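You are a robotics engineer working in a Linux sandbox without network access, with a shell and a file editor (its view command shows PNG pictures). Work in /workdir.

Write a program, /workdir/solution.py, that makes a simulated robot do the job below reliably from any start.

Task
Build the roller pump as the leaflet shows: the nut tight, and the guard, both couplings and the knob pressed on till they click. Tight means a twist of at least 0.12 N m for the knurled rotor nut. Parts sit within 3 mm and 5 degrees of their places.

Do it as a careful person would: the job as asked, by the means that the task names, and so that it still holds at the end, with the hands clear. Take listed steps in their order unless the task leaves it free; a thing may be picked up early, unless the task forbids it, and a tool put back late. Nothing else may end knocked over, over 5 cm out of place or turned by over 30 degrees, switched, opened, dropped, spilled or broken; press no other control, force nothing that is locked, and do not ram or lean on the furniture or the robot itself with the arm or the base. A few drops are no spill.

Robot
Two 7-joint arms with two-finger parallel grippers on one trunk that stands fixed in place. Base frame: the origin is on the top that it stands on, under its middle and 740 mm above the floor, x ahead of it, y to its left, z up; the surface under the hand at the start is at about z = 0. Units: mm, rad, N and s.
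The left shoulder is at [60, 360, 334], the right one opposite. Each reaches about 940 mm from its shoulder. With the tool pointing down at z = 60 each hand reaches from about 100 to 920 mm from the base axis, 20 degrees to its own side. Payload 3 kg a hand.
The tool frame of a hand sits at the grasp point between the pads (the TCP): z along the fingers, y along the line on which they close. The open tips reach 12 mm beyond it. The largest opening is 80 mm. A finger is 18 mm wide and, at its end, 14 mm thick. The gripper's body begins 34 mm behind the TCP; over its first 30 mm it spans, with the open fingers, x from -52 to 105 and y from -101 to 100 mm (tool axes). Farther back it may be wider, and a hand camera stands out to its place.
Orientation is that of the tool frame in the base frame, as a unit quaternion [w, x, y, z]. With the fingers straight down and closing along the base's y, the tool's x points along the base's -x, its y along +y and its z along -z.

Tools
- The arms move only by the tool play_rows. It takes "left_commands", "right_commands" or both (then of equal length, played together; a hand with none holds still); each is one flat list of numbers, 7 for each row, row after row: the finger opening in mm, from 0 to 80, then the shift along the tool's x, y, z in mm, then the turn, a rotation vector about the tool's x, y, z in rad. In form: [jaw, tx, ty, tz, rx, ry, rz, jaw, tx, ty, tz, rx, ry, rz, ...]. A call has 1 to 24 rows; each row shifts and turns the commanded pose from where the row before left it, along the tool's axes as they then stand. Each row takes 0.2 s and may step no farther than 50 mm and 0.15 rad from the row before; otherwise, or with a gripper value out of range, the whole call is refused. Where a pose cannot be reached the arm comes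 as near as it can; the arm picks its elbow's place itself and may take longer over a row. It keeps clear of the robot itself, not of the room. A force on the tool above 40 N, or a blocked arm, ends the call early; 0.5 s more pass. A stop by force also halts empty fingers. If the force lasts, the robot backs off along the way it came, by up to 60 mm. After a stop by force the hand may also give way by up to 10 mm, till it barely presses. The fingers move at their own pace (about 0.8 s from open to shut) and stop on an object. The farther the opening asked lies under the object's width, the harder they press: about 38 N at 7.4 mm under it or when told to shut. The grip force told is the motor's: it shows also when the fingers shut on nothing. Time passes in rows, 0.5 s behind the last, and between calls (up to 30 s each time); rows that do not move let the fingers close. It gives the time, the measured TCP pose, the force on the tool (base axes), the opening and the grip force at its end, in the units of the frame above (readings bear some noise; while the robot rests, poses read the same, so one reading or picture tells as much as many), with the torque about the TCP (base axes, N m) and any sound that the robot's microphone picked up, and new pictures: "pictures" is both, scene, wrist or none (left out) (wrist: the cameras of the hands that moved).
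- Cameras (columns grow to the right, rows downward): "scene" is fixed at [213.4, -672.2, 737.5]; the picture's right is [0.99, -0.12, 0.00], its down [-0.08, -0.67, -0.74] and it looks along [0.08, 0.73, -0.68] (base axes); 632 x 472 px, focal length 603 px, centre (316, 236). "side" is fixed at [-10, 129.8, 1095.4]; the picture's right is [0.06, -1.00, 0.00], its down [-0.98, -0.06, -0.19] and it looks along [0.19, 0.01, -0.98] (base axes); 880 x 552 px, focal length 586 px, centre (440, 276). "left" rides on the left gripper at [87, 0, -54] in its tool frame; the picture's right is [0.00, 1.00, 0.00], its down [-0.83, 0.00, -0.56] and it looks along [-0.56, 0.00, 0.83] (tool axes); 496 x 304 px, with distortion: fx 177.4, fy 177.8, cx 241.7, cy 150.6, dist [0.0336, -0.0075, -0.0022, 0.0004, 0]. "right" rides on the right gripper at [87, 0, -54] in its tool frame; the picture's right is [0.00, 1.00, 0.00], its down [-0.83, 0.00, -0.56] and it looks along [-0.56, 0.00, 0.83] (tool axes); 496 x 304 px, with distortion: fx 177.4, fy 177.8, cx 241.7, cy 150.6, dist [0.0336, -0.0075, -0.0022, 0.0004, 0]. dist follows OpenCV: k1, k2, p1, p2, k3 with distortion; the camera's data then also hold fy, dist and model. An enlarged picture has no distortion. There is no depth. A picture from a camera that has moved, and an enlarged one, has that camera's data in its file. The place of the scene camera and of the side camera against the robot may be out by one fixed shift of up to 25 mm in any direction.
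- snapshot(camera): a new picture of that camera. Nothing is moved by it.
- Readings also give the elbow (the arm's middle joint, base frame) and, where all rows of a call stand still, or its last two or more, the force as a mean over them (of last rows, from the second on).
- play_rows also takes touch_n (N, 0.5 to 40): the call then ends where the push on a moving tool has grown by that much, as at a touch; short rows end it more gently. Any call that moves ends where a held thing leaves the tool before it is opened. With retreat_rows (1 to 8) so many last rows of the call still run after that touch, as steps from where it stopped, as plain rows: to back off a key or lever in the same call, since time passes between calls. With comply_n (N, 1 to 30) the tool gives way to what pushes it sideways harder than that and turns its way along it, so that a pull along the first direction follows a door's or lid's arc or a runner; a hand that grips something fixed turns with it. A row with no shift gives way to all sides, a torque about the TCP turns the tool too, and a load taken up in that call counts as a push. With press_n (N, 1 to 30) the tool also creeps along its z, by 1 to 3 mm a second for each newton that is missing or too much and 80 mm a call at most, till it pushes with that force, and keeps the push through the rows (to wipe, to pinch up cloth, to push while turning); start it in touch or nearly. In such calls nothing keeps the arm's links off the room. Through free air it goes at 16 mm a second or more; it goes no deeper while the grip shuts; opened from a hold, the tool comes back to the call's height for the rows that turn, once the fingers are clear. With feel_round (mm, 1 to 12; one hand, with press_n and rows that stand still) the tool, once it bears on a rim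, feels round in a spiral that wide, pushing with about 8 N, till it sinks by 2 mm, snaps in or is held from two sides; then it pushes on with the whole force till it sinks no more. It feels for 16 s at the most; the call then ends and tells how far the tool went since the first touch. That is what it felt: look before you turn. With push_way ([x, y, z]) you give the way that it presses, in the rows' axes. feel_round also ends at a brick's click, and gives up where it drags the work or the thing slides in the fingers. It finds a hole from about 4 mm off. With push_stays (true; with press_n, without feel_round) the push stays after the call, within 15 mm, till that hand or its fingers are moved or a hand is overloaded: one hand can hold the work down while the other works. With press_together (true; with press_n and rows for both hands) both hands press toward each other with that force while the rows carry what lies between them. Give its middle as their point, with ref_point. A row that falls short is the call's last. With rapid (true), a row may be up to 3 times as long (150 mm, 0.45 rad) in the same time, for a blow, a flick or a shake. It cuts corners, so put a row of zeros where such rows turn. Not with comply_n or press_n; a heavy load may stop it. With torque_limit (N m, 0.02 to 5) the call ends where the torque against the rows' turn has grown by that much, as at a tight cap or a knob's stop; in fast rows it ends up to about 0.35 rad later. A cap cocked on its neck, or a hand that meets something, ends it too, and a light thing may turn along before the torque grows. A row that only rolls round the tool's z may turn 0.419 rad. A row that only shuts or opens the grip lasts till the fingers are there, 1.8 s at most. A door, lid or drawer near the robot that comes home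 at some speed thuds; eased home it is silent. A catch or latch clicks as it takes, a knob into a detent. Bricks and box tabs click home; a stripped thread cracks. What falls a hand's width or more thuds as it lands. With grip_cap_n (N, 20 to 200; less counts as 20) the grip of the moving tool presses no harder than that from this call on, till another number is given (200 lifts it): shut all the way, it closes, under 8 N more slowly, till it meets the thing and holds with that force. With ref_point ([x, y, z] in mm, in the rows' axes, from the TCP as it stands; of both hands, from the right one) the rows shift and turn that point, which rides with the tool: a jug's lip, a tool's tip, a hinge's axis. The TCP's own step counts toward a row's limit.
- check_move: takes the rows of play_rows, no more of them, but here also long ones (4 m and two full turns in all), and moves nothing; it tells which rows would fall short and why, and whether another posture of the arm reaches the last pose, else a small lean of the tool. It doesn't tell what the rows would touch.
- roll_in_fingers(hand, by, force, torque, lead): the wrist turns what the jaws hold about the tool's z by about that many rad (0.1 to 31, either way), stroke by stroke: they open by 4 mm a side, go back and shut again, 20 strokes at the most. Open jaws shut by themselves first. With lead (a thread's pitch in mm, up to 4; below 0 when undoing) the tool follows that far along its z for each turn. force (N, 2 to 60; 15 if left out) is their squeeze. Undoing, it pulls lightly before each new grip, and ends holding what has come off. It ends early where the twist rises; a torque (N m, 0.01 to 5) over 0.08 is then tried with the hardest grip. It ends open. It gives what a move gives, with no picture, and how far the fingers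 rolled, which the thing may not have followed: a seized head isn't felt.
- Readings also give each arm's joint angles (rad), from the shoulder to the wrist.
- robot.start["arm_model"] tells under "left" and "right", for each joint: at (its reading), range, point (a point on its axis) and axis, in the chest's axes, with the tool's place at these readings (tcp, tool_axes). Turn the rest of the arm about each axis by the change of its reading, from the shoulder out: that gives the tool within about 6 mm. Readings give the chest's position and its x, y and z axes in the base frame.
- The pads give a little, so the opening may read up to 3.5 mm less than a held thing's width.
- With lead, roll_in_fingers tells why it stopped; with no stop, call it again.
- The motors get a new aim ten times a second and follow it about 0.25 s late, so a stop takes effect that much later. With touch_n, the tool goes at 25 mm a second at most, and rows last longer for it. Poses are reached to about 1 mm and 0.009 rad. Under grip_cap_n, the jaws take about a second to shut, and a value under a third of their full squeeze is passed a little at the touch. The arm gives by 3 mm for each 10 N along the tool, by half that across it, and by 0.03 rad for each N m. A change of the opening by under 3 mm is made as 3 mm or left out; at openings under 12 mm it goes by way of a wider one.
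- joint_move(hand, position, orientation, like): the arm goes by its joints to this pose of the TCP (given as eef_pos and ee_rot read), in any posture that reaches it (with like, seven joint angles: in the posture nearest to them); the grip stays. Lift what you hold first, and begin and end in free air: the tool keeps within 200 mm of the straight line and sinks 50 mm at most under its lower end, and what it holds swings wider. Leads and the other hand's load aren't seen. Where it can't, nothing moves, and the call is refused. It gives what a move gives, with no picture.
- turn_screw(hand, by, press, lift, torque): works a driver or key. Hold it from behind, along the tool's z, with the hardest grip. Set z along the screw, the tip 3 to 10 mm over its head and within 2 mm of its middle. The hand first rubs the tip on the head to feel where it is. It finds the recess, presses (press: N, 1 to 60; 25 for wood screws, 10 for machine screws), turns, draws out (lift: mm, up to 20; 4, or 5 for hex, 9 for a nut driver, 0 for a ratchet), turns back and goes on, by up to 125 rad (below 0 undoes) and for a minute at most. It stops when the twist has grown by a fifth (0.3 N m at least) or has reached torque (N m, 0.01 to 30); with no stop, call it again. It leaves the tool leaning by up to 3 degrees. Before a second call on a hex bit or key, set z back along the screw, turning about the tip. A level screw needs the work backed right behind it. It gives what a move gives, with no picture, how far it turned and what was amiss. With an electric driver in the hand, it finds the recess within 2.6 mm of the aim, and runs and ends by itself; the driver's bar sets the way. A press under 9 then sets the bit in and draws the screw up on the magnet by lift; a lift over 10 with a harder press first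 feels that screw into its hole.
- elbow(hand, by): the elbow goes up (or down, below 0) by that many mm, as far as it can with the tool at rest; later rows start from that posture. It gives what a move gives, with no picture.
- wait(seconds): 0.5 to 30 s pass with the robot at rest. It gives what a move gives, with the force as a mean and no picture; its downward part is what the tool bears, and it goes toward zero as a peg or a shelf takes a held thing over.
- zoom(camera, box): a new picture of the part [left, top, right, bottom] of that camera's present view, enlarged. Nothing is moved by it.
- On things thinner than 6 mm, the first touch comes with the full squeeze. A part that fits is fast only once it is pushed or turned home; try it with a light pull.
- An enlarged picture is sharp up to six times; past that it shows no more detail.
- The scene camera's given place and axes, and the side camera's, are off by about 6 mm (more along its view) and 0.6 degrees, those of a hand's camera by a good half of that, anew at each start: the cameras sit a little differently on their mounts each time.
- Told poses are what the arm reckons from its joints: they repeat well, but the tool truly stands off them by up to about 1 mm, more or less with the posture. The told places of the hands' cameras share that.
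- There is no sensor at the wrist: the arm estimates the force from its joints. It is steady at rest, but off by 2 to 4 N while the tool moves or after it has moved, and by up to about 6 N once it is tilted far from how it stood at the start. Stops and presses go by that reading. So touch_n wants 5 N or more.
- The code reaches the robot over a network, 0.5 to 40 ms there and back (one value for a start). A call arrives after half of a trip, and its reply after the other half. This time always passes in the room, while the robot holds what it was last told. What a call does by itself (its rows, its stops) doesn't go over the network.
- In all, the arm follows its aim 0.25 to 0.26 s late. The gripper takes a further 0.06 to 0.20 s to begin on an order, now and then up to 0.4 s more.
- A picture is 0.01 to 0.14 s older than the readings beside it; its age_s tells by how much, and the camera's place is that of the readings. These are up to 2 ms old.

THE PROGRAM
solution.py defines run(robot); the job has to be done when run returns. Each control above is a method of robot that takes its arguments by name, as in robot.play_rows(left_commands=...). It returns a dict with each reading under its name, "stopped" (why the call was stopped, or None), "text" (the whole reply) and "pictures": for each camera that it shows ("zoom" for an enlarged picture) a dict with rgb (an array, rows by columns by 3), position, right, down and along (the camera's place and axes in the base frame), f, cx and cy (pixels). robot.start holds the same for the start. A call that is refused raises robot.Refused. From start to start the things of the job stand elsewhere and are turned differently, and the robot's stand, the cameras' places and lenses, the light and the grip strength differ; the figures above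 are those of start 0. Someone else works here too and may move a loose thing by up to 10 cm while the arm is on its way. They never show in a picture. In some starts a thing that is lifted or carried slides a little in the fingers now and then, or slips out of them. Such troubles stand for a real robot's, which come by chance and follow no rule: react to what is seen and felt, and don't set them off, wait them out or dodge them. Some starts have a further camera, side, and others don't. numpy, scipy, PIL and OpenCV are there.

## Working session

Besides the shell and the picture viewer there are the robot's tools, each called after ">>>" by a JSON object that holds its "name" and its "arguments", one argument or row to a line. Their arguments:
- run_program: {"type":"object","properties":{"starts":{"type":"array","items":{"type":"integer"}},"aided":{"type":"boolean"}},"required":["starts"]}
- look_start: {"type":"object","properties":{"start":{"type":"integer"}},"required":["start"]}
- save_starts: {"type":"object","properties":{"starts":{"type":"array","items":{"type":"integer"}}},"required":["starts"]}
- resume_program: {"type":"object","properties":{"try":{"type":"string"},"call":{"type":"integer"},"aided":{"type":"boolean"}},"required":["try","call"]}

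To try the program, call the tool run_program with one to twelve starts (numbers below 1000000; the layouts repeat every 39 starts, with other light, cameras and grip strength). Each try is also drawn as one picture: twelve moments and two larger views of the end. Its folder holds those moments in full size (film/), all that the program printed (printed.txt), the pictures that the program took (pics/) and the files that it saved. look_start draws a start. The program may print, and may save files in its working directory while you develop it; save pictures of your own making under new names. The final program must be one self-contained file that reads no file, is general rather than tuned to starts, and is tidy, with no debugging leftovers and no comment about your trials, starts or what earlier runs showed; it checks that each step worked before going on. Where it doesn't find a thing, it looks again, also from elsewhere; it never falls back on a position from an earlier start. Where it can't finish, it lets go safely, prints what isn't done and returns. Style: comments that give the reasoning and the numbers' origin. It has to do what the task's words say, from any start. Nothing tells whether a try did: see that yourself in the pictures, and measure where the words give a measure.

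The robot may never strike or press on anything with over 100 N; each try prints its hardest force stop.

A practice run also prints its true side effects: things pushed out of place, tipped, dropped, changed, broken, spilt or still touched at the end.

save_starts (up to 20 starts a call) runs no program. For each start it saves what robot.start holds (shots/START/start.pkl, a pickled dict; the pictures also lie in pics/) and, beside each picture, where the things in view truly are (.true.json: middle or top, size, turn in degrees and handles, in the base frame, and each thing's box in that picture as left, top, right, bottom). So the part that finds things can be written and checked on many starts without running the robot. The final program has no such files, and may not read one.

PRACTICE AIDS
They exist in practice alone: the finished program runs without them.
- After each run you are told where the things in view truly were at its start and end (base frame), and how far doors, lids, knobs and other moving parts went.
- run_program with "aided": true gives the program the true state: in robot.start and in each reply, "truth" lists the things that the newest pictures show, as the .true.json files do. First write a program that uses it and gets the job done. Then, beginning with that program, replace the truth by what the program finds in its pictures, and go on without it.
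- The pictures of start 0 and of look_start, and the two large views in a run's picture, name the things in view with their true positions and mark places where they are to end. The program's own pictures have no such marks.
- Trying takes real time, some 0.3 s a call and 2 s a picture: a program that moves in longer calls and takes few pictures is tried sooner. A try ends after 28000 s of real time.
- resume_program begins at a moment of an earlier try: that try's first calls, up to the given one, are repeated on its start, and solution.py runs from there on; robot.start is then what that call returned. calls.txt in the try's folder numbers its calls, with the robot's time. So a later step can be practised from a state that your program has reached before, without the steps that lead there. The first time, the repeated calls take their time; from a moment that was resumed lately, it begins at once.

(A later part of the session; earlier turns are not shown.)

```bash
cd /workdir && cat src/00_head.py src/10_geometry.py src/20_shapes.py src/30_parts.py
```

```text
"""Builds the roller pump of the leaflet with two arms and their hand cameras."""

import itertools
from dataclasses import dataclass, field

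import cv2
import numpy as np
from scipy.spatial.transform import Rotation


# ---------------------------------------------------------------------------------------------
# Poses: 4 x 4 matrices, lengths in mm
# ---------------------------------------------------------------------------------------------

UP = np.array([0.0, 0.0, 1.0])


def pose(position=(0, 0, 0), axes=None):
    matrix = np.eye(4)
    matrix[:3, 3] = position
    if axes is not None:
        matrix[:3, :3] = axes
    return matrix


def shift(x=0.0, y=0.0, z=0.0):
    return pose((x, y, z))


def turn(x=0.0, y=0.0, z=0.0):
    """A pure turn, given as a rotation vector."""
    return pose(axes=cv2.Rodrigues(np.array([x, y, z], float))[0])


def inverse(matrix):
    return pose(-matrix[:3, :3].T @ matrix[:3, 3], matrix[:3, :3].T)


def apply(matrix, points):
    return np.asarray(points, float) @ matrix[:3, :3].T + matrix[:3, 3]


def apply_each(matrices, points):
    """The points in each of the poses: an array of poses by points by 3."""
    matrices = np.asarray(matrices)
    return points @ matrices[:, :3, :3].transpose(0, 2, 1) + matrices[:, None, :3, 3]


def rotation_vector(matrix):
    return Rotation.from_matrix(matrix[:3, :3]).as_rotvec()


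def heading(matrix):
    """The direction of a pose's x axis, seen from above."""
    return np.arctan2(matrix[1, 0], matrix[0, 0])


def lean(matrix):
    """How far a pose's z axis is from pointing up."""
    return np.arccos(np.clip(matrix[2, 2], -1, 1))


def wrap(angle, period=2 * np.pi):
    return (angle + period / 2) % period - period / 2


def upright(x, y, z=0.0, yaw=0.0):
    return shift(x, y, z) @ turn(z=yaw)


def moved(matrix, step):
    """The pose after a step (shift, rotation vector) along its own axes."""
    return matrix @ shift(*step[:3]) @ turn(*step[3:])


def between(start, path, step, swing):
    """Poses from the start through the path, at most so many mm and rad apart."""
    poses = [start]
    for goal in path:
        here = poses[-1]
        way, angle = goal[:3, 3] - here[:3, 3], rotation_vector(inverse(here) @ goal)
        count = int(max(norm(way) / step, norm(angle) / swing) - 1e-6) + 1
        poses += [shift(*way * k / count) @ here @ turn(*angle * k / count)
                  for k in range(1, count + 1)]
    return poses


def norm(vector):
    return np.linalg.norm(vector, axis=-1)



def grid(low, high, spacing, height):
    """Level points from corner to corner, as an array of rows (y) by columns (x) by 3."""
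    x, y = np.meshgrid(*(np.arange(a, b + 1e-6, spacing) for a, b in zip(low, high)))
    return np.dstack([x, y, np.full(x.shape, float(height))])
# ---------------------------------------------------------------------------------------------
# Shapes: every solid is a profile swept round a point (a turned part) or round a rectangle
# ---------------------------------------------------------------------------------------------

class Solid:
    """A profile of (distance from the core, height) corners, swept round the core rectangle.

    The profile runs anticlockwise: out along the bottom, up the outside, in along the top and,
    if it is hollow, down the bore. `lines` are the corners that show as a line even where
    they are not on the outline. A solid that isn't `drawn` only hides what is behind it.
    """

    def __init__(self, profile, at=(0, 0), core=(0, 0), lines=(), drawn=True, opaque=True):
        self.profile = np.array(profile, float)
        self.at, self.core = np.array(at, float), np.array(core, float)
        self.lines, self.drawn, self.opaque = lines, drawn, opaque
        step = np.roll(self.profile, -1, 0) - self.profile
        self.normals = np.stack([step[:, 1], -step[:, 0]], 1) / norm(step)[:, None]
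        self.bore, self.radius = self.profile[:, 0].min() or -np.inf, self.profile[:, 0].max()
        self.low, self.high = self.profile[:, 1].min(), self.profile[:, 1].max()
        # The section as a 0.1 mm grid, worn down by 0.2 mm so that no edge hides itself.
        cells = np.round((self.profile - [0, self.low]) * 10 + 4).astype(np.int32)
        cells[cells[:, 0] == 4, 0] = 0
        self.section = np.zeros(cells.max(0)[::-1] + 5, np.uint8)
        cv2.fillPoly(self.section, [cells], 1)
        self.section = cv2.erode(self.section, np.ones((5, 5), np.uint8)).astype(bool)

    def outward(self, points):
        """Level distance of points from the core."""
        return norm(np.maximum(np.abs(points[..., :2] - self.at) - self.core, 0))

    def distance(self, points):
        """Distance of points from the solid, taken as a plain tube; 0 or less inside."""
        outward = self.outward(points)
        beside = np.maximum(outward - self.radius, self.bore - outward)
        over = np.maximum(points[..., 2] - self.high, self.low - points[..., 2])
        outside = np.hypot(np.maximum(beside, 0), np.maximum(over, 0))
        return outside + np.minimum(np.maximum(beside, over), 0)

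    def hides(self, points, eye):
        """Which of the points lie behind this solid, seen from the eye."""
        ray = eye - points
        ray[np.abs(ray) < 1e-9] = 1e-9
        low = np.append(self.at - self.core - self.radius, self.low)
        high = np.append(self.at + self.core + self.radius, self.high)
        first, second = (low - points) / ray, (high - points) / ray
        enter = np.maximum(np.minimum(first, second).max(1), 0)
        leave = np.minimum(np.maximum(first, second).min(1), 1)
        hidden = enter < leave
        if hidden.any():
            along = np.linspace(enter[hidden], leave[hidden], 40).T[..., None]
            probes = points[hidden, None] + along * ray[hidden, None]
            rows = np.clip((probes[..., 2] - self.low) * 10 + 4.5, 0, len(self.section) - 1)
            columns = np.minimum(self.outward(probes) * 10 + 4.5, self.section.shape[1] - 1)
            hidden[hidden] = self.section[rows.astype(int), columns.astype(int)].any(1)
        return hidden

    def rim(self, distance, spacing):
        """Points and outward directions round the core, at that distance from it."""
        count = max(2 if self.core.any() else 3, int(distance * np.pi / 2 / spacing + 0.5))
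        angle = (np.arange(4 * count) + 0.5) * np.pi / 2 / count
        out = [np.stack([np.cos(angle), np.sin(angle)], 1)]
        feet = [np.sign(out[0]) * self.core]
        for axis in (0, 1):
            count = int(2 * self.core[axis] / spacing)
            for side in (-1, 1):
                foot, way = np.zeros((count, 2)), np.zeros((count, 2))
                foot[:, axis] = ((np.arange(count) + 0.5) * 2 / max(count, 1) - 1) * self.core[axis]
                foot[:, 1 - axis], way[:, 1 - axis] = side * self.core[1 - axis], side
                feet.append(foot)
                out.append(way)
        out = np.vstack(out)
        return self.at + np.vstack(feet) + distance * out, out

    def filling(self):
        """Points just under the solid's outside, which show how far its patch should reach."""
        spacing = max(3.0, (self.radius + self.core.max()) / 8)
        level = self.rim(self.radius - 0.7, spacing)[0]
        heights = np.linspace(self.low + 0.7, self.high - 0.7, 3)
        return np.vstack([np.column_stack([level, np.full(len(level), z)]) for z in heights])

    def edges(self, eye, spacing):
        """Points and tangents of the lines that the eye would see, if nothing were in the way."""
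        def facing(points, out, normal):
            ray = eye - points
            return normal[0] * (ray[:, :2] * out).sum(1) + normal[1] * ray[:, 2] > 0

        found = []
        angle = (np.arange(120) + 0.5) * np.pi / 60
        around = np.stack([np.cos(angle), np.sin(angle)], 1)
        feet = self.at + np.sign(around) * self.core
        for i, (distance, height) in enumerate(self.profile):
            before, after = self.normals[i - 1], self.normals[i]
            if distance > 0:
                level, out = self.rim(distance, spacing)
                points = np.column_stack([level, np.full(len(level), height)])
                one, other = facing(points, out, before), facing(points, out, after)
                convex = before[0] * after[1] - before[1] * after[0] > 0
                keep = one | other if i in self.lines else (one != other) & convex
                tangents = np.column_stack([-out[:, 1], out[:, 0], np.zeros(len(out))])
                found.append((points[keep], tangents[keep], i, out[keep]))  #DEV found.append((points[keep], tangents[keep]))
            end = self.profile[(i + 1) % len(self.profile)]
            count = int((end[1] - height) / spacing)
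            if after[0] > 0 and count > 0:
                starts = np.column_stack([feet + distance * around, np.full(120, height)])
                ends = np.column_stack([feet + end[0] * around, np.full(120, end[1])])
                seen = facing(starts, around, after)
                for k in np.flatnonzero(seen != np.roll(seen, 1)):
                    way = ends[k] - starts[k]
                    points = starts[k] + np.outer((np.arange(count) + 0.5) / count, way)
                    found.append((points, np.tile(way / norm(way), (count, 1)), i + 0.5, np.tile(around[k], (count, 1))))  #DEV found.append((points, np.tile(way / norm(way), (count, 1))))
        return found


def post(radius, low, high, bevel=0.0, **options):
    """A solid cylinder, or with `core` a box, with a bevel round its top."""
    top = [(radius, high - bevel), (radius - bevel, high)] if bevel else [(radius, high)]
    return Solid([(0, low), (radius, low), *top, (0, high)], **options)


def block(half_x, half_y, low, high, corner=0.5, **options):
    return post(corner, low, high, core=(half_x - corner, half_y - corner), **options)


def mark(radius, height, **options):
    """A line on a level face: the rim of a hole or of a patch of colour."""
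    profile = [(0, height - 0.2), (radius - 0.2, height - 0.2), (radius, height), (0, height)]
    return Solid(profile, lines=(2,), opaque=False, **options)


def hidden_by(scene, points, eye):
    """Which of the points (base frame) a scene, a list of (solids, pose), hides from the eye."""
    hidden = np.zeros(len(points), bool)
    for solids, place in scene:
        back = inverse(place)
        local, local_eye = apply(back, points), apply(back, eye)
        for solid in solids:
            if solid.opaque:
                hidden |= solid.hides(local, local_eye)
    return hidden




def gap(scene, points):
    """Distance of each point (base frame) from the nearest solid of a scene."""
    nearest = np.full(points.shape[:-1], np.inf)
    for solids, place in scene:
        local = apply(inverse(place), points)
        for solid in solids:
            nearest = np.minimum(nearest, solid.distance(local))
    return nearest

# ---------------------------------------------------------------------------------------------
# The pump. Sizes are the parts' own, in mm; each frame lies in the middle of the part's foot.
# ---------------------------------------------------------------------------------------------

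PINS = [(17, 17), (-17, 17), (-17, -17), (17, -17)]
PORTS = {"inlet coupling": (61.5, -15.5), "outlet coupling": (61.5, 15.5)}
KNOB_SHAFT = (93.0, -38.0)
DECK = 46.0  # height of the base's top; the base's frame lies on it, x towards the lugs

RING = Solid([(38.4, 0), (42, 0), (42, 4.4), (41.4, 5), (39, 5), (38.4, 4.4)])
LUGS = [block(7.8, 2.3, 0, 6, corner=1, at=(62, side * 29.05)) for side in (-1, 1)]
SHAFT = [block(3.9, 3.9, 0, 25), post(3, 25, 48.2, bevel=1.2)]
BOX = [block(88, 55, -DECK, 0, corner=3, at=(22, 0), drawn=False),
       block(114, 14, -DECK, 10 - DECK, at=(22, 0), drawn=False)]  # and its two bolted tabs
BASE = [RING, *LUGS, *SHAFT, *BOX]

ROTOR = [block(24, 24, 0, 7, corner=7, lines=(2,)), block(7, 7, 7, 25.7, lines=(2,)),
         *(post(2.9, 7, 32, bevel=1.2, at=pin) for pin in PINS)]
ROLLER = [post(10, 0, 18, lines=(2,)), mark(4.0, 18)]
PLATE = [block(24, 24, 0, 8, corner=7, lines=(2,)), *(mark(3.4, 8, at=at) for at in [(0, 0), *PINS])]
NUT = [Solid([(0, 0), (7, 0), (7, 4), (12.1, 4), (12.1, 14), (0, 14)], lines=(4,)), mark(3.35, 14)]
CASSETTE = [Solid([(42.7, 0), (47.8, 0), (47.8, 39.5), (42.7, 39.5)], lines=(2, 3)),
            block(13.9, 26, 0, 39.5, corner=1, at=(60.1, 0), lines=(2,)),
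            *(mark(10, 40.5, at=port) for port in PORTS.values()),
            *(post(4, 40.5, 49, bevel=1, at=port) for port in PORTS.values())]
GUARD = [post(48, 0, 8, drawn=False, opaque=False), post(18, 8, 24, drawn=False, opaque=False),
         mark(48, 8), mark(18, 24)]
KNOB = [post(13.2, 0, 17, bevel=1.4), mark(10.6, 17)]
COUPLING = [post(8.4, 0, 14, lines=(2,)), post(3.6, 14, 29, lines=(2,))]


def lying(radius, middle):
    """A round part on its side, its axis along x and the height `middle` over the origin."""
    return shift(z=radius) @ turn(y=np.pi / 2) @ shift(z=-middle)


@dataclass(eq=False)
class Kind:
    """What is known of a part before it is seen."""
    name: str
    solids: list
    colour: str
    band: tuple  # inner and outer radius and height of the patch of that colour, seen from above
    period: float  # the turn about its z after which it looks the same; 0 if it is round
    rests: list = field(default_factory=lambda: [pose()])  # the ways it can lie on a table
    tinted: int = 2  # how many of its solids, from the first on, have the colour

    def __post_init__(self):
        self.height = max(solid.high for solid in self.solids)
        self.radius = max(norm(solid.at) + norm(solid.core) + solid.radius for solid in self.solids)
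        self.cloud = np.vstack([solid.filling() for solid in self.solids[:self.tinted]])


@dataclass(eq=False)
class Thing:
    """A part where it was seen, with the share of its outline that the picture bore out."""
    kind: Kind
    place: np.ndarray
    score: float = 1.0

    @property
    def middle(self):
        return apply(self.place, [0, 0, self.kind.height / 2])


QUARTER, WHOLE = np.pi / 2, 2 * np.pi
base = Kind("pump base", BASE, "dark", (38, 43, 3), WHOLE, tinted=3)
rotor = Kind("rotor", ROTOR, "orange", (0, 24, 7), QUARTER)
roller = Kind("roller", ROLLER, "grey", (0, 11, 14), 0, tinted=1)
plate = Kind("plate", PLATE, "yellow", (0, 24, 6), QUARTER, tinted=1)
nut = Kind("nut", NUT, "dark", (0, 12, 10), 0, tinted=1)
cassette = Kind("cassette", CASSETTE, "teal", (38, 52, 30), WHOLE)
guard = Kind("guard", GUARD, "grey", (0, 47, 8), 0, tinted=1)
knob = Kind("knob", KNOB, "grey", (0, 13, 12), 0, tinted=1)
inlet = Kind("inlet coupling", COUPLING, "blue", (0, 10, 9), 0, [lying(8.4, 10)])
outlet = Kind("outlet coupling", COUPLING, "red", (0, 10, 9), 0, [lying(8.4, 10)])
```

```bash
cd /workdir && cat src/40_views.py src/50_finding.py
```

```text
# ---------------------------------------------------------------------------------------------
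# Pictures, and fitting a shape's edges to them
# ---------------------------------------------------------------------------------------------

class View:
    """An enlarged (so undistorted) picture of a hand camera, with the tool's pose at the time."""

    def __init__(self, picture, tool, camera, scene=()):
        self.rgb, self.tool, self.camera, self.scene = picture["rgb"], tool, camera, list(scene)
        self.focal = picture["f"]
        self.centre = np.array([picture["cx"], picture["cy"]]) - 0.5  # to pixel indices
        self.size = np.array(self.rgb.shape[1::-1])
        lab = cv2.cvtColor(self.rgb.astype(np.float32) / 255, cv2.COLOR_RGB2Lab)
        # Colour counts for more than brightness, since shadows change only the latter.
        self.lab = cv2.GaussianBlur(lab * np.float32([1, 1.5, 1.5]), (0, 0), 0.8)

    @property
    def pose(self):
        return self.tool @ self.camera.mount

    @property
    def eye(self):
        return self.pose[:3, 3]

    def depth(self, points):
        return apply(inverse(self.pose), points)[..., 2]

    def project(self, points):
        local = apply(inverse(self.pose), points)
        return local[..., :2] / np.maximum(local[..., 2:], 1) * self.focal + self.centre

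    def on_level(self, pixels, height):
        """Where the rays of these pixels meet the level plane at that height."""
        slopes = (np.asarray(pixels, float) - self.centre) / self.focal
        rays = np.concatenate([slopes, np.ones_like(slopes[..., :1])], -1) @ self.pose[:3, :3].T
        return self.eye + rays * (height - self.eye[2]) / np.minimum(rays[..., 2:], -1e-3)

    def holds(self, pixels, margin=3):
        return ((pixels > margin) & (pixels < self.size - 1 - margin)).all(-1)

    def sample(self, image, pixels):
        pixels = pixels.astype(np.float32)
        return cv2.remap(image, pixels[..., 0], pixels[..., 1], cv2.INTER_LINEAR,
                         borderMode=cv2.BORDER_REPLICATE)

    def edges(self, solids, place, scene=()):
        """Points (base frame) on the shape's visible lines, and their normals in the picture."""
        eye = apply(inverse(place), self.eye)
        spacing = 5 * max(self.depth(place[:3, 3]), 60) / self.focal  # a point every 5 pixels
        lines = [line for solid in solids if solid.drawn for line in solid.edges(eye, spacing)]
        points = apply(place, np.vstack([line[0] for line in lines]))
        tangents = np.vstack([line[1] for line in lines]) @ place[:3, :3].T
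        keep = self.holds(self.project(points))
        keep[keep] = ~hidden_by([(solids, place), *scene, *self.scene], points[keep], self.eye)
        points, tangents = points[keep], tangents[keep]
        along = self.project(points + 0.1 * tangents) - self.project(points)
        along /= norm(along)[:, None] + 1e-9
        return points, np.column_stack([-along[:, 1], along[:, 0]])

    def nearest_edges(self, points, normals, reach):
        """How far along each normal the best edge within reach (pixels) lies, and its contrast."""
        offsets = np.arange(-reach - 1, reach + 1.01, 0.5)
        line = self.project(points)[:, None] + offsets[:, None] * normals[:, None]
        aside = 1.5 * normals[:, None, ::-1] * [1, -1]
        colours = sum(self.sample(self.lab, line + k * aside) for k in (-1, 0, 1)) / 3
        contrast = norm(colours[:, 2:] - colours[:, :-2])
        left, middle, right = contrast[:, :-2], contrast[:, 1:-1], contrast[:, 2:]
        offsets = offsets[2:-2]
        merit = np.sqrt(middle) * np.exp(-0.8 * (offsets / reach) ** 2)
        merit[(middle < left) | (middle <= right)] = 0
        best = np.arange(len(points)), merit.argmax(1)
        bend = np.minimum(left[best] - 2 * middle[best] + right[best], -1e-6)
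        fine = np.clip(0.25 * (left[best] - right[best]) / bend, -0.5, 0.5)
        return offsets[best[1]] + fine, np.where(merit[best] > 0, middle[best], 0)


def support(solids, place, views, scene=()):
    """The share of the shape's visible lines that have an edge in the pictures, 0 to 1."""
    hits = []
    for view in views:
        points, normals = view.edges(solids, place, scene)
        if len(points):
            offsets, contrast = view.nearest_edges(points, normals, 3)
            found = (view.project(points) + offsets[:, None] * normals)[None]
            along = normals[:, ::-1] * [0.5, -0.5]
            crossing = norm(view.sample(view.lab, found + along) - view.sample(view.lab, found - along))
            # Grain and wood give contrasts up to about 1. A true edge lies within 1.5 pixels,
            # and the colour changes across it rather than along it.
            hits.append(np.clip(contrast - 0.8 - 1.5 * crossing[0], 0, 1)
                        * np.clip(2 - np.abs(offsets), 0, 1))
    return float(np.concatenate(hits).mean()) if sum(map(len, hits)) > 12 else 0.0


def slide(solids, place, view, reach, scene=()):
    """The pose, shifted level by up to `reach`, that lays most of the shape's lines on edges."""
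    points, normals = view.edges(solids, place, scene)
    if len(points) < 5:
        return place
    shifts = grid([-reach] * 2, [reach] * 2, reach / 8, 0).reshape(-1, 3)
    pixels = view.project(points + shifts[:, None])
    across = normals * max(0.75, reach / 12 * view.focal / view.depth(place[:3, 3]))
    contrast = norm(view.sample(view.lab, pixels + across) - view.sample(view.lab, pixels - across))
    return shift(*shifts[np.sqrt(np.minimum(contrast, 15)).mean(1).argmax()]) @ place


def fit(solids, place, views, freedom, reach, scene=(), about=None, mount_freedom=(0,) * 6):
    """Move a shape till its lines lie on the pictures' edges; returns its pose.

    `freedom` is how far (mm, rad) it may be off along and about its own axes, or those of the
    pose `about`; `reach` (mm) is how far edges are looked for at first. With `mount_freedom`,
    the mount of the views' camera is adjusted too.
    """
    frame = place if about is None else about
    within = inverse(frame) @ place
    spread = np.array([*freedom, *mount_freedom], float)
    free = spread > 0
    total = np.zeros(12)
    for share in (1, 0.8, 0.6, 0.4, 0.25, 0.15, 0, 0):
        rows, misses, weights, scales = [], [], [], []
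        for view in views:
            points, normals = view.edges(solids, place, scene)
            if len(points) < 5:
                continue
            seen = apply(inverse(view.pose), points)
            pixels = max(2.5, share * reach * view.focal / seen[:, 2].mean())
            offsets, contrast = view.nearest_edges(points, normals, pixels)
            # How each point moves along its normal as it moves in the camera's frame.
            slope = np.column_stack([normals, -(normals * seen[:, :2]).sum(1) / seen[:, 2]])
            slope *= view.focal / seen[:, 2:]
            own = slope @ view.pose[:3, :3].T @ frame[:3, :3]
            rows.append(np.hstack([own, np.cross(apply(inverse(frame), points), own),
                                   -slope, -np.cross(seen, slope)]))
            misses.append(offsets)
            weights.append(np.clip(contrast / 3, 0, 1) ** 2)
            scales.append(np.full(len(points), pixels))
        if not rows:
            break
        rows = np.vstack(rows)[:, free]
        misses, weights, scales = map(np.concatenate, (misses, weights, scales))
        step = np.zeros(12)
        # Neighbouring points share their errors, so each counts a tenth against the prior.
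        for tolerance in (0.8, 0.5, 0.35, 0.3, 0.3):
            left = (misses - rows @ step[free]) / (tolerance * scales)
            weighted = rows.T * (0.1 * weights / (1 + left ** 2) ** 2)
            step[free] = np.linalg.solve(weighted @ rows + np.diag(spread[free] ** -2),
                                         weighted @ misses - total[free] / spread[free] ** 2)
        total += step
        frame = moved(frame, step[:6])
        place = frame @ within
        views[0].camera.mount = moved(views[0].camera.mount, step[6:])
    return place



# ---------------------------------------------------------------------------------------------
# Finding things: patches of colour say where to look, the outline says what is there
# ---------------------------------------------------------------------------------------------

WORK_AREA = np.array([[-40.0, -640.0], [660.0, 640.0]])  # what lies beyond is out of reach

# Hue (degrees), its tolerance and least strength, in log colour ratios against the table's wood.
# Taking them against the wood cancels the camera's colour cast and exposure.
HUES = {"red": (5, 22, 0.25), "orange": (-42, 24, 0.25), "yellow": (-90, 22, 0.25),
        "teal": (168, 26, 0.22), "blue": (120, 22, 0.42)}


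def shows(view, points, scene=()):
    """Which of the points lie in the picture, with nothing known in front of them."""
    seen = view.holds(view.project(points)) & (view.depth(points) > 20)
    seen[seen] = ~hidden_by([*scene, *view.scene], points[seen], view.eye)
    return seen


def colours(view, scene=()):
    """For each colour name, a picture that is 1 where the view has that colour."""
    red, green, blue = cv2.split(np.log(cv2.GaussianBlur(np.float32(view.rgb), (0, 0), 0.8) + 8))
    tones = np.dstack([green, red - green, blue - green])
    table = grid(*WORK_AREA, 12, 0).reshape(-1, 3)
    table = table[shows(view, table, scene)]
    wood = view.sample(tones, view.project(table)[None])[0] if len(table) > 9 else tones[::9, ::9]
    light, warm, cool = cv2.split(tones - np.median(wood.reshape(-1, 3), 0))
    hue, strength = np.degrees(np.arctan2(cool, warm)), np.hypot(warm, cool)
    masks = {name: (np.abs(wrap(hue - middle, 360)) < tolerance) & (strength > least)
             for name, (middle, tolerance, least) in HUES.items()}
    masks["dark"] = (light < -0.5) & (strength < 0.42) & (cool > -0.03)
    # Wood is warm, so whatever has no colour of its own looks bluish beside it.
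    masks["grey"] = masks["dark"] | (np.abs(hue - 115) < 35) & (strength > 0.065) & (strength < 0.42)
    masks["not wood"] = masks["dark"] | (strength > 0.09)
    return {name: np.float32(mask) for name, mask in masks.items()}


def patches(view, mask, band, level):
    """Middles of the patches in a mask that fill the band and stand free of their surroundings."""
    inner, outer, height = band
    corners = view.on_level(view.size * [[0, 0], [0, 1], [1, 0], [1, 1]], level + height)[:, :2]
    low, high = np.maximum(corners.min(0), WORK_AREA[0]), np.minimum(corners.max(0), WORK_AREA[1])
    if (high - low < 4).any():
        return []
    points = grid(low, high, 2, level + height)
    pixels = view.project(points)
    flat = view.sample(mask, pixels) * view.holds(pixels)
    distance = norm(grid([-outer - 9] * 2, [outer + 9] * 2, 2, 0))
    inside = (distance >= inner) & (distance <= outer)
    beside = (distance <= outer + 9) & ((distance < inner - 3) | (distance > outer + 3))
    merit = cv2.filter2D(flat, -1, np.float32(inside / inside.sum() - beside / beside.sum()))
    merit = cv2.GaussianBlur(merit, (0, 0), 1)
    peaks = (merit > 0.15) & (merit == cv2.dilate(merit, np.ones((int(outer) | 1,) * 2)))
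    return points[peaks][np.argsort(-merit[peaks])] - height * UP


def filled(view, mask, kind, places):
    """For each pose of the part, the share of it that falls on the mask."""
    pixels = view.project(apply_each(places, kind.cloud))
    return (view.sample(mask, pixels) * view.holds(pixels)).mean(1)


def settle(kind, place, view, reach, scene=()):
    """Fit a part that may slide and turn on the level face it rests on; returns a Thing."""
    place = slide(kind.solids, place, view, reach, scene)
    pivot = shift(*apply(place, [0, 0, kind.height / 2]))
    turns = kind.period or lean(place) > 0.5
    freedom = 3, 3, 0, 0, 0, 0.15 if turns else 0
    place = fit(kind.solids, place, [view], freedom, 2 + kind.radius / 25, scene, about=pivot)
    return Thing(kind, place, support(kind.solids, place, [view], scene))


def recognise(kind, view, masks, spot, scene=()):
    """The part of this kind that best explains the patch at the spot, or None."""
    # Blurred by a millimetre, a patch is filled best by a pose that is centred on it.
    mask, found = cv2.GaussianBlur(masks[kind.colour], (0, 0), view.focal / view.depth(spot)), []
    for rest in kind.rests:
        period = WHOLE if 0.5 < lean(rest) < 2.6 else kind.period
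        yaws = np.arange(0, period, 0.1) if period else [0]
        slack = max(4, kind.radius / 8)
        spots = (spot + grid([-slack] * 2, [slack] * 2, slack / 3, 0)).reshape(-1, 3)
        places = np.array([turn(z=yaw) @ rest for yaw in yaws])[:, None].repeat(len(spots), 1)
        places[..., :3, 3] += spots
        places = places.reshape(-1, 4, 4)
        shares = filled(view, mask, kind, places)
        if shares.max() > 0.2:
            thing = settle(kind, places[shares.argmax()], view, slack, scene)
            thing.score *= 0.7 + 0.3 * view.holds(view.project(apply(thing.place, kind.cloud))).mean()
            found.append(thing)
    return max(found, key=lambda thing: thing.score, default=None)


def sightings(kinds, views, scene=(), level=0.0):
    """All parts of these kinds that the views may show on a level face, some of them doubtful.

    Big parts come first, so that their ports and pins aren't taken for small parts.
    """
    masks, scene, found = [colours(view, scene) for view in views], list(scene), []
    for kind in sorted(kinds, key=lambda kind: -kind.radius):
        seen = []
        for view, mask in zip(views, masks):
            spots = np.reshape(patches(view, mask[kind.colour], kind.band, level), (-1, 3))
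            hidden = hidden_by([*scene, *view.scene], spots + kind.band[2] * UP, view.eye)
            seen += [recognise(kind, view, mask, spot, scene) for spot in spots[~hidden][:10]]
        seen = distinct(thing for thing in seen
                        if thing and thing.score > 0.4 and gap(scene, thing.middle) > 3)
        if kind.radius > 30 and seen and seen[0].score > 0.6:
            seen = seen[:1]  # there is only one of each of the big parts
            scene.append((kind.solids, seen[0].place))
        found += seen
    return distinct(found)


def distinct(things):
    """The best of those sightings that would stand in each other's place."""
    kept = []
    for thing in sorted(things, key=lambda thing: -thing.score):
        if all(norm(thing.middle - other.middle) > 15 for other in kept):
            kept.append(thing)
    return kept


# A leaflet is 420 mm wide and leans back by 192 mm over its height of 265 mm. Its frame lies in
# the middle of its lower edge, with x up the face and z out of it.
LEAFLET = [block(164, 212, -90, 0, at=(164, 0))]
LEAFLET_LEAN = turn(y=-np.arctan2(265, 192))


def find_leaflets(views):
    """Poses of the leaflets: 420 mm of lower edge, with paper behind it and wood before it."""
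    across = np.arange(-200, 201, 20)
    paper = apply(LEAFLET_LEAN, [(x, y, 0) for x in (5, 14) for y in across])
    front = [(x, y, 0) for x in (-14, -5) for y in across]
    ends = apply(LEAFLET_LEAN, [(x, side * y, 0) for x in (4, 9) for y in (220, 235, 250)
                                for side in (-1, 1)])
    points = grid((250, -1200), (800, 1200), 4, 0)
    votes = np.zeros(points.shape[:2], np.float32)
    for view in views:
        seen = shows(view, points.reshape(-1, 3)).reshape(votes.shape)
        votes += (2 * view.sample(colours(view)["not wood"], view.project(points)) - 1) * seen
    votes = np.clip(votes, -1, 1)
    merits, yaws = [], np.arange(-0.3, 0.31, 0.03)
    for yaw in yaws:
        kernel = np.zeros((141, 141), np.float32)
        for probes, weight in ((paper, 0.5), (front, -0.35), (ends, -0.15)):
            cells = np.round(apply(turn(z=yaw), probes) / 4).astype(int) + 70
            np.add.at(kernel, (cells[:, 1], cells[:, 0]), weight / len(cells))
        merits.append(cv2.filter2D(votes, -1, kernel, borderType=cv2.BORDER_CONSTANT))
    merits, found = np.array(merits) * (np.abs(points[..., 0] - 490) < 120), []
    while merits.max() > 0.45:
        k, row, column = np.unravel_index(merits.argmax(), merits.shape)
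        found.append(upright(*points[row, column], yaws[k]) @ LEAFLET_LEAN)
        merits[:, max(row - 90, 0):row + 90] = 0
    return found


# What stands of the robot itself on the table: the camera mast, and each arm's foot and column.
FOOT = [block(80, 80, 0, 15, at=(-80, 0)), block(22, 95, 0, 15, corner=15), post(76, 0, 400)]
ROBOT = [([post(58, 0, 110), post(30, 110, 700)], pose()),
         (FOOT, shift(60, 360)), (FOOT, shift(60, -360))]
```

```bash
cd /workdir && cat src/60_arm.py src/70_planning.py src/80_bench.py
```

```text
# ---------------------------------------------------------------------------------------------
# An arm with its hand and camera
# ---------------------------------------------------------------------------------------------

DOWN = pose(axes=np.diag([-1.0, 1.0, -1.0]))  # fingers down, camera on the robot's side


def hand_pose(position, yaw=0.0, tilt=0.0):
    """A tool pose: fingers down, turned by yaw, then leaned so that the camera rises."""
    return shift(*position) @ turn(z=yaw) @ DOWN @ turn(y=tilt)


def picture_axes(picture):
    u, _, v = np.linalg.svd(np.column_stack([picture[k] for k in ("right", "down", "along")]))
    return u @ v


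class Camera:
    """A hand camera. `told` is its given pose in the tool frame, `mount` the calibrated one."""

    def __init__(self, picture, tool):
        self.told = inverse(tool) @ pose(picture["position"], picture_axes(picture))
        self.mount = self.told.copy()
        self.matrix = np.array([[picture["f"], 0, picture["cx"]],
                                [0, picture.get("fy", picture["f"]), picture["cy"]], [0, 0, 1]])
        self.distortion = np.array(picture.get("dist", np.zeros(5)), float)
        self.size = np.array(picture["rgb"].shape[1::-1])

    def box_round(self, points):
        """The smallest box of the picture's shape, inside it, round points in the tool frame."""
        local = apply(inverse(self.mount), points)
        local[:, 2] = np.maximum(local[:, 2], norm(local[:, :2]) / 2)  # keep the lens model valid
        pixels = cv2.projectPoints(local, np.zeros(3), np.zeros(3), self.matrix, self.distortion)
        low, high = pixels[0][:, 0].min(0), pixels[0][:, 0].max(0)
        half = self.size / 2 * np.clip(((high - low) / self.size).max(), 1 / 6, 1)  # sharp to 6 x
        middle = np.clip((low + high) / 2, half, self.size - half)
        return [int(round(edge)) for edge in (*(middle - half), *(middle + half))]


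class Arm:
    def __init__(self, robot, side):
        self.robot, self.side, self.outward = robot, side, 1 if side == "left" else -1
        model = robot.start["arm_model"][side]
        self.shoulder = np.add(model["point"][0], robot.start["chest position"])
        # The last joint reads bearing minus yaw, or, in the mirrored arm, the opposite.
        self.wrist_middle = -np.sign(model["axis"][6][2]) * np.mean(model["range"][6])
        self.note(robot.start)
        self.aim, self.jaw = self.tool, 80.0
        self.camera = Camera(robot.start["pictures"][side], self.tool)

    def note(self, reply):
        self.reply = reply
        w, x, y, z = reply[f"{self.side}_ee_rot"]
        self.tool = pose(reply[f"{self.side}_eef_pos"], Rotation.from_quat([x, y, z, w]).as_matrix())
        self.width = reply[f"{self.side}_gripper_width"]
        self.force = np.array(reply.get(f"{self.side}_mean force", reply[f"{self.side}_force"]))
        self.joints = reply[f"{self.side}_joint angles"]

    def rows(self, path, jaw, step, swing):
        """Rows that lead through the poses of the path, in steps of at most so many mm and rad."""
        steps = [inverse(a) @ b for a, b in itertools.pairwise(between(self.aim, path, step, swing))]
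        return [[jaw, *change[:3, 3], *rotation_vector(change)] for change in steps]

    def commands(self, rows):
        return {f"{self.side}_commands": [float(value) for row in rows for value in row]}

    def play(self, rows, **options):
        """Play rows, 24 to a call; returns why they were stopped, or None."""
        for first in range(0, len(rows), 24):
            self.note(self.robot.play_rows(**self.commands(rows[first:first + 24]),
                                           pictures="none", **options))
            if self.reply["stopped"]:
                break
        return self.reply["stopped"]

    def still(self, count):
        return [[self.jaw, 0, 0, 0, 0, 0, 0]] * count

    def move(self, *path, jaw=None, step=40.0, swing=0.14, rest=0, **options):
        """Go through the poses; returns why the move was stopped, or None."""
        self.jaw = self.jaw if jaw is None else jaw
        stopped = self.play(self.rows(path, self.jaw, step, swing) + self.still(rest), **options)
        # The aim carries over from call to call, unless the arm was stopped or fell short.
        self.aim = self.tool if stopped or not self.is_at(path[-1], 6) else path[-1]
        return stopped

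    def is_at(self, goal, within):
        error = inverse(goal) @ self.tool
        return norm(error[:3, 3]) < within and norm(rotation_vector(error)) < within / 60

    def reaches(self, path, jaw=None):
        """Whether the arm can go through these poses, clear of the robot itself."""
        rows = self.rows(path, self.jaw if jaw is None else jaw, 1000, 3)
        try:
            return "fall short" not in self.robot.check_move(**self.commands(rows))["text"]
        except self.robot.Refused:
            return False

    def polar(self, tool):
        """A tool pose's distance and bearing from the shoulder, and the wrist's turn in it."""
        level = tool[:2, 3] - self.shoulder[:2]
        bearing = np.arctan2(level[1], level[0])
        yaw = np.arctan2(-tool[0, 1], tool[1, 1])
        return norm(level), bearing, self.wrist_middle + wrap(bearing - yaw - self.wrist_middle)

    def way_to(self, goal, height, start=None):
        """Poses that lead to the goal: up, round the shoulder at that height, and down again.

        The hand turns the way that keeps the wrist within its range.
        """
        start = self.aim if start is None else start
        ends = np.array([[*self.polar(end), max(end[2, 3], height)] for end in (start, goal)])
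        _, sweep, twist, _ = ends[1] - ends[0]
        yaw = sweep - twist
        rest = rotation_vector(inverse(turn(z=yaw) @ start) @ goal)
        path = []
        for share in np.linspace(0, 1, 2 + int(max(abs(sweep) / 0.45, abs(yaw) / 1.5))):
            radius, bearing, _, z = ends[0] + share * (ends[1] - ends[0])
            axes = turn(z=share * yaw) @ start @ turn(*share * rest)
            level = self.shoulder[:2] + radius * np.array([np.cos(bearing), np.sin(bearing)])
            path.append(pose((*level, z), axes[:3, :3]))
        return path[int(start[2, 3] >= height):] + [goal] * int(goal[2, 3] < height)

    def look(self, points):
        """An enlarged picture of the region round these points (base frame)."""
        box = self.camera.box_round(apply(inverse(self.tool), points))
        picture = self.robot.zoom(camera=self.side, box=box)["pictures"]["zoom"]
        # A picture's axes are told ten times as finely as the tool's own.
        tool = pose(self.tool[:3, 3], picture_axes(picture) @ self.camera.told[:3, :3].T)
        view = View(picture, tool, self.camera, [(fingers(self.width), tool)])
        DUMP(self, view, picture)  #DEV
        return view


def fingers(width):
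    """The fingers in the tool frame, as far as they hide things from the camera."""
    parts = []
    for side in (-1, 1):
        parts.append(block(9.5, 8.5, -9.5, 12.5, at=(0, side * (width / 2 + 6.5))))
        parts.append(block(12, 12, -38, -9.5, at=(0, side * (width / 2 + 16))))
    return parts


def ball(centre, radius):
    """Six points that stand for a ball, for framing a picture."""
    return np.asarray(centre, float) + radius * np.vstack([np.eye(3), -np.eye(3)])



# ---------------------------------------------------------------------------------------------
# Choosing poses and ways. check_move knows the robot but not the room, so the room is checked
# here, with the hand as a cluster of balls.
# ---------------------------------------------------------------------------------------------

FINGER_BALLS = 40  # the first so many of the hand's balls are the fingers
SHOULDER_HOUSINGS = [([post(115, 270, 400)], shift(60, y)) for y in (-360, 360)]


def hand_balls(opening):
    """Rows of x, y, z (tool frame) and radius; all but the fingers have 2 mm to spare."""
    half = opening / 2
    tips = [(x, side * (half + y), z, 4)
            for side in (-1, 1) for x in (-5, 0, 5) for y in (4, 10) for z in (8, 2, -4)]
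    stems = [(0, side * (half + y), z, 12) for side in (-1, 1) for y, z in ((14, -16), (17, -29))]
    body = [(x, y, z, 22) for x in (-11, 11) for y in np.linspace(-82, 82, 9) for z in (-57, -83)]
    camera = [(92, 0, -62, 22), (62, 0, -80, 20), (-40, -12, -69, 18), (-40, 12, -69, 18)]
    flange = [(0, 0, -130, 48), (0, 0, -170, 55), (0, 0, -215, 62), (0, 0, -255, 62)]
    return np.array(tips + stems + body + camera + flange, float)


def wrists(arm, tools):
    """Where the forearm ends: 207 mm behind the TCP, and 88 mm aside towards the elbow."""
    axes = tools[:, :3, 2]
    behind = tools[:, :3, 3] - 207 * axes
    aside = arm.shoulder + 250 * UP - behind
    aside -= axes * (aside * axes).sum(1, keepdims=True)
    return behind + 88 * aside / norm(aside)[:, None]


def clearance(arm, tools, opening, scene, load=()):
    """For each tool pose, the least gap from the hand and its load (points) to the scene."""
    tools = np.asarray(tools)
    balls = np.vstack([hand_balls(opening), np.pad(np.reshape(load, (-1, 3)), ((0, 0), (0, 1)))])
    centres = np.concatenate([apply_each(tools, balls[:, :3]), wrists(arm, tools)[:, None]], 1)
    radii = np.append(balls[:, 3], 68)
    gaps = gap(scene, centres) - radii
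    bulky = np.flatnonzero(radii > 12)  # fingers and load are meant to come down to the table
    return np.minimum(gaps.min(1), (centres[:, bulky, 2] - radii[bulky]).min(1))


def awkwardness(arm, tools):
    """A guess at how hard each pose is for the arm, to try the likely ones first; 0 is easy."""
    tools = np.asarray(tools)
    # Folded, the arm brings its wrist to 200 mm from the shoulder; stretched, to 720 mm.
    stretch = norm(wrists(arm, tools) - arm.shoulder)
    cost = np.maximum(280 - stretch, 0) / 25 + np.maximum(stretch - 640, 0) / 20
    cost[(stretch < 198) | (stretch > 730)] = np.inf
    twist = np.array([arm.polar(tool)[2] - arm.wrist_middle for tool in tools])
    cost += 0.04 * twist ** 2 + 6 * np.maximum(np.abs(twist) - 2.4, 0)
    balls = hand_balls(40)[FINGER_BALLS:]
    gaps = gap(ROBOT + SHOULDER_HOUSINGS, apply_each(tools, balls[:, :3])) - balls[:, 3]
    return cost + np.maximum(40 - gaps.min(1), 0) / 12


def ranked(arm, tools, opening, scene, load=(), extra=0.0):
    """(cost, index) of the tool poses that touch nothing and may be in reach, easiest first."""
    costs = awkwardness(arm, tools) + extra
    likely = np.flatnonzero(costs < 14)
    if len(likely) == 0:
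        return []
    gaps = clearance(arm, np.asarray(tools)[likely], opening, scene, load)
    costs = costs[likely] + 6 / np.maximum(gaps, 1)
    return sorted((cost, index) for cost, index, room in zip(costs, likely, gaps) if room > 1)


def route(arm, goal, opening, scene, load=()):
    """The lowest way to the goal that stays clear, or None. Low, a slipped part won't fall far."""
    scene = [*scene, ([block(2000, 2000, 0, 45)], pose())]  # loose things may be anywhere
    wanted = min(14, clearance(arm, [arm.aim, goal], opening, scene, load).min() - 1)
    for height in (0, 130, 170, 220, 300, 400):
        path = arm.way_to(goal, height)
        if clearance(arm, between(arm.aim, path, 15, 0.15), opening, scene, load).min() > wanted:
            return path
    return None

# ---------------------------------------------------------------------------------------------
# The bench: both arms, and what is known of the table
# ---------------------------------------------------------------------------------------------

class Unfinished(Exception):
    """The job can't be carried on; the text says why."""


# Places (x, y on the arm's own side) from which a camera looks straight down from 510 mm. The
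# first shows the whole work area; the others show what the pump or the fingers hid from there.
LOOKOUTS = [(430, 230), (370, -20), (440, 470), (500, 120)]
PARTS = [rotor, roller, plate, nut, cassette, guard, knob, inlet, outlet]


class Bench:
    def __init__(self, robot):
        self.robot = robot
        self.arms = [Arm(robot, side) for side in ("left", "right")]
        self.fixed = []  # the leaflets
        self.base = {}  # the base's pose as each arm reckons it; they differ by a millimetre
        self.loose = []  # things on the table
        self.built = []  # things on the pump, placed in the base's frame

    def scene(self, arm, without=None):
        """All that could be touched or hide something, as a list of (solids, pose)."""
        scene = list(self.fixed)
        if arm in self.base:
            scene.append((BASE, self.base[arm]))
            scene += [(thing.kind.solids, self.base[arm] @ thing.place) for thing in self.built]
        return scene + [(thing.kind.solids, thing.place)
                        for thing in self.loose if thing is not without]

    def way(self, arm, goal, opening, load=(), then=()):
        """A way to the goal that is clear and in reach, as are the poses after it; or None."""
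        path = route(arm, goal, opening, self.scene(arm), load)
        return path if path and arm.reaches([*path, *then], opening) else None

    def go(self, arm, goal, jaw=None, load=()):
        """Travel through free air; returns whether the hand arrived."""
        opening = arm.width if jaw is None else max(jaw, arm.width)
        path = self.way(arm, goal, opening, load)
        return bool(path) and not arm.move(*path, jaw=jaw, rest=1) and arm.is_at(goal, 4)

    def park(self, arm):
        """Swing an arm out to its side, high over the table, where the other can pass it."""
        goal = hand_pose((210, arm.outward * 760, 420), arm.outward * 1.2)
        if not arm.is_at(goal, 10) and not self.go(arm, goal):
            arm.move(shift(z=max(300 - arm.aim[2, 3], 0)) @ arm.aim)
            self.robot.joint_move(hand=arm.side)

    def use(self, arm):
        for other in self.arms:
            if other is not arm:
                self.park(other)

    def overlook(self, arm, lookout):
        """Go to a lookout; returns the whole view and four enlarged quarters, or nothing."""
        x, y = lookout[0], arm.outward * lookout[1]
        if not self.go(arm, hand_pose((x, y, 420), tilt=0.65), jaw=80):
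            return []
        views = [arm.look(ball((x, y, 0), 900))]
        for ahead, aside in itertools.product((120, 420), (y - 170, y + 170)):
            corners = grid((ahead - 160, aside - 200), (ahead + 160, aside + 200), 80, 0)
            views.append(arm.look(corners.reshape(-1, 3)))
        return views

    def survey(self):
        """Find the leaflets and the base, calibrate both cameras on it, then find the parts."""
        TAG[0] = 'survey'  #DEV
        views = [view for arm in self.arms for view in self.overlook(arm, LOOKOUTS[0])]
        self.fixed = [(LEAFLET, place) for place in find_leaflets(views[::5])]
        views = [view for k, view in enumerate(views) if k % 5]
        for arm, lookout in itertools.product(self.arms, LOOKOUTS[1:]):
            found = sightings([base], views, self.fixed + ROBOT, DECK)
            if found and found[0].score > 0.55:
                break
            self.use(arm)
            views += self.overlook(arm, lookout)[1:]
        else:
            raise Unfinished("the pump's base was not found")
        self.base = {arm: found[0].place for arm in self.arms}
        for arm in self.arms:
            self.use(arm)
            self.calibrate(arm)
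        self.loose = sightings(PARTS, views, self.scene(self.arms[0]) + ROBOT)

    def calibrate(self, arm):
        """Find how the hand's camera truly sits, from views of the base's ring from all round.

        An error of the mount turns with the hand while the base stays put, which tells the two
        apart; the leaning views do so for the error along the tool.
        """
        TAG[0] = 'calibrate'  #DEV
        place, views = self.base[arm], []
        stud = place[:3, 3]
        bearing = np.arctan2(*(stud - arm.shoulder)[1::-1])
        for k, twist in enumerate(np.linspace(-2.1, 2.1, 6) + arm.wrist_middle):
            choices = list(itertools.product((0, -0.3, 0.3), (-0.3, 0, 0.3, 0.6)))
            # The ring lies 100 mm beyond the finger tips, a little towards the camera.
            tools = [hand_pose(stud, bearing - twist + yaw, tilt) @ shift(-25, 0, -110)
                     for yaw, tilt in choices]
            liking = [abs(yaw) + 3 * abs(tilt - (0.6 if k % 2 else -0.3)) for yaw, tilt in choices]
            for _, index in ranked(arm, tools, 80, self.scene(arm), extra=liking)[:5]:
                if self.go(arm, tools[index], jaw=80):
                    views.append(arm.look(ball(apply(place, (22, 0, 5)), 80)))
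                    break
        if len(views) < 3:
            raise Unfinished(f"the {arm.side} camera could not be brought over the base")
        seen = [fit(BASE, slide(BASE, place, view, 14), [view], (5, 5, 5, 0, 0, 0.05), 3)
                for view in views]
        system = np.vstack([np.hstack([np.eye(3), -view.pose[:3, :3]]) for view in views])
        offsets = np.concatenate([each[:3, 3] - stud for each in seen])
        error = np.linalg.solve(system.T @ system + 0.01 * np.eye(6), system.T @ offsets)
        arm.camera.mount = arm.camera.mount @ shift(*error[3:])
        self.base[arm] = fit(BASE, shift(*error[:3]) @ place, views, (2, 2, 2, 0.003, 0.003, 0.03),
                             2.5, mount_freedom=(2, 2, 2, 0.01, 0.01, 0.01))
        note('calibrated', arm.side, len(views), 'first', error, 'mount', (inverse(arm.camera.told) @ arm.camera.mount)[:3, 3], np.degrees(rotation_vector(inverse(arm.camera.told) @ arm.camera.mount)), 'base', self.base[arm][:3, 3], np.degrees(heading(self.base[arm])), [round(support(BASE, self.base[arm], [view]), 2) for view in views])  #DEV
```

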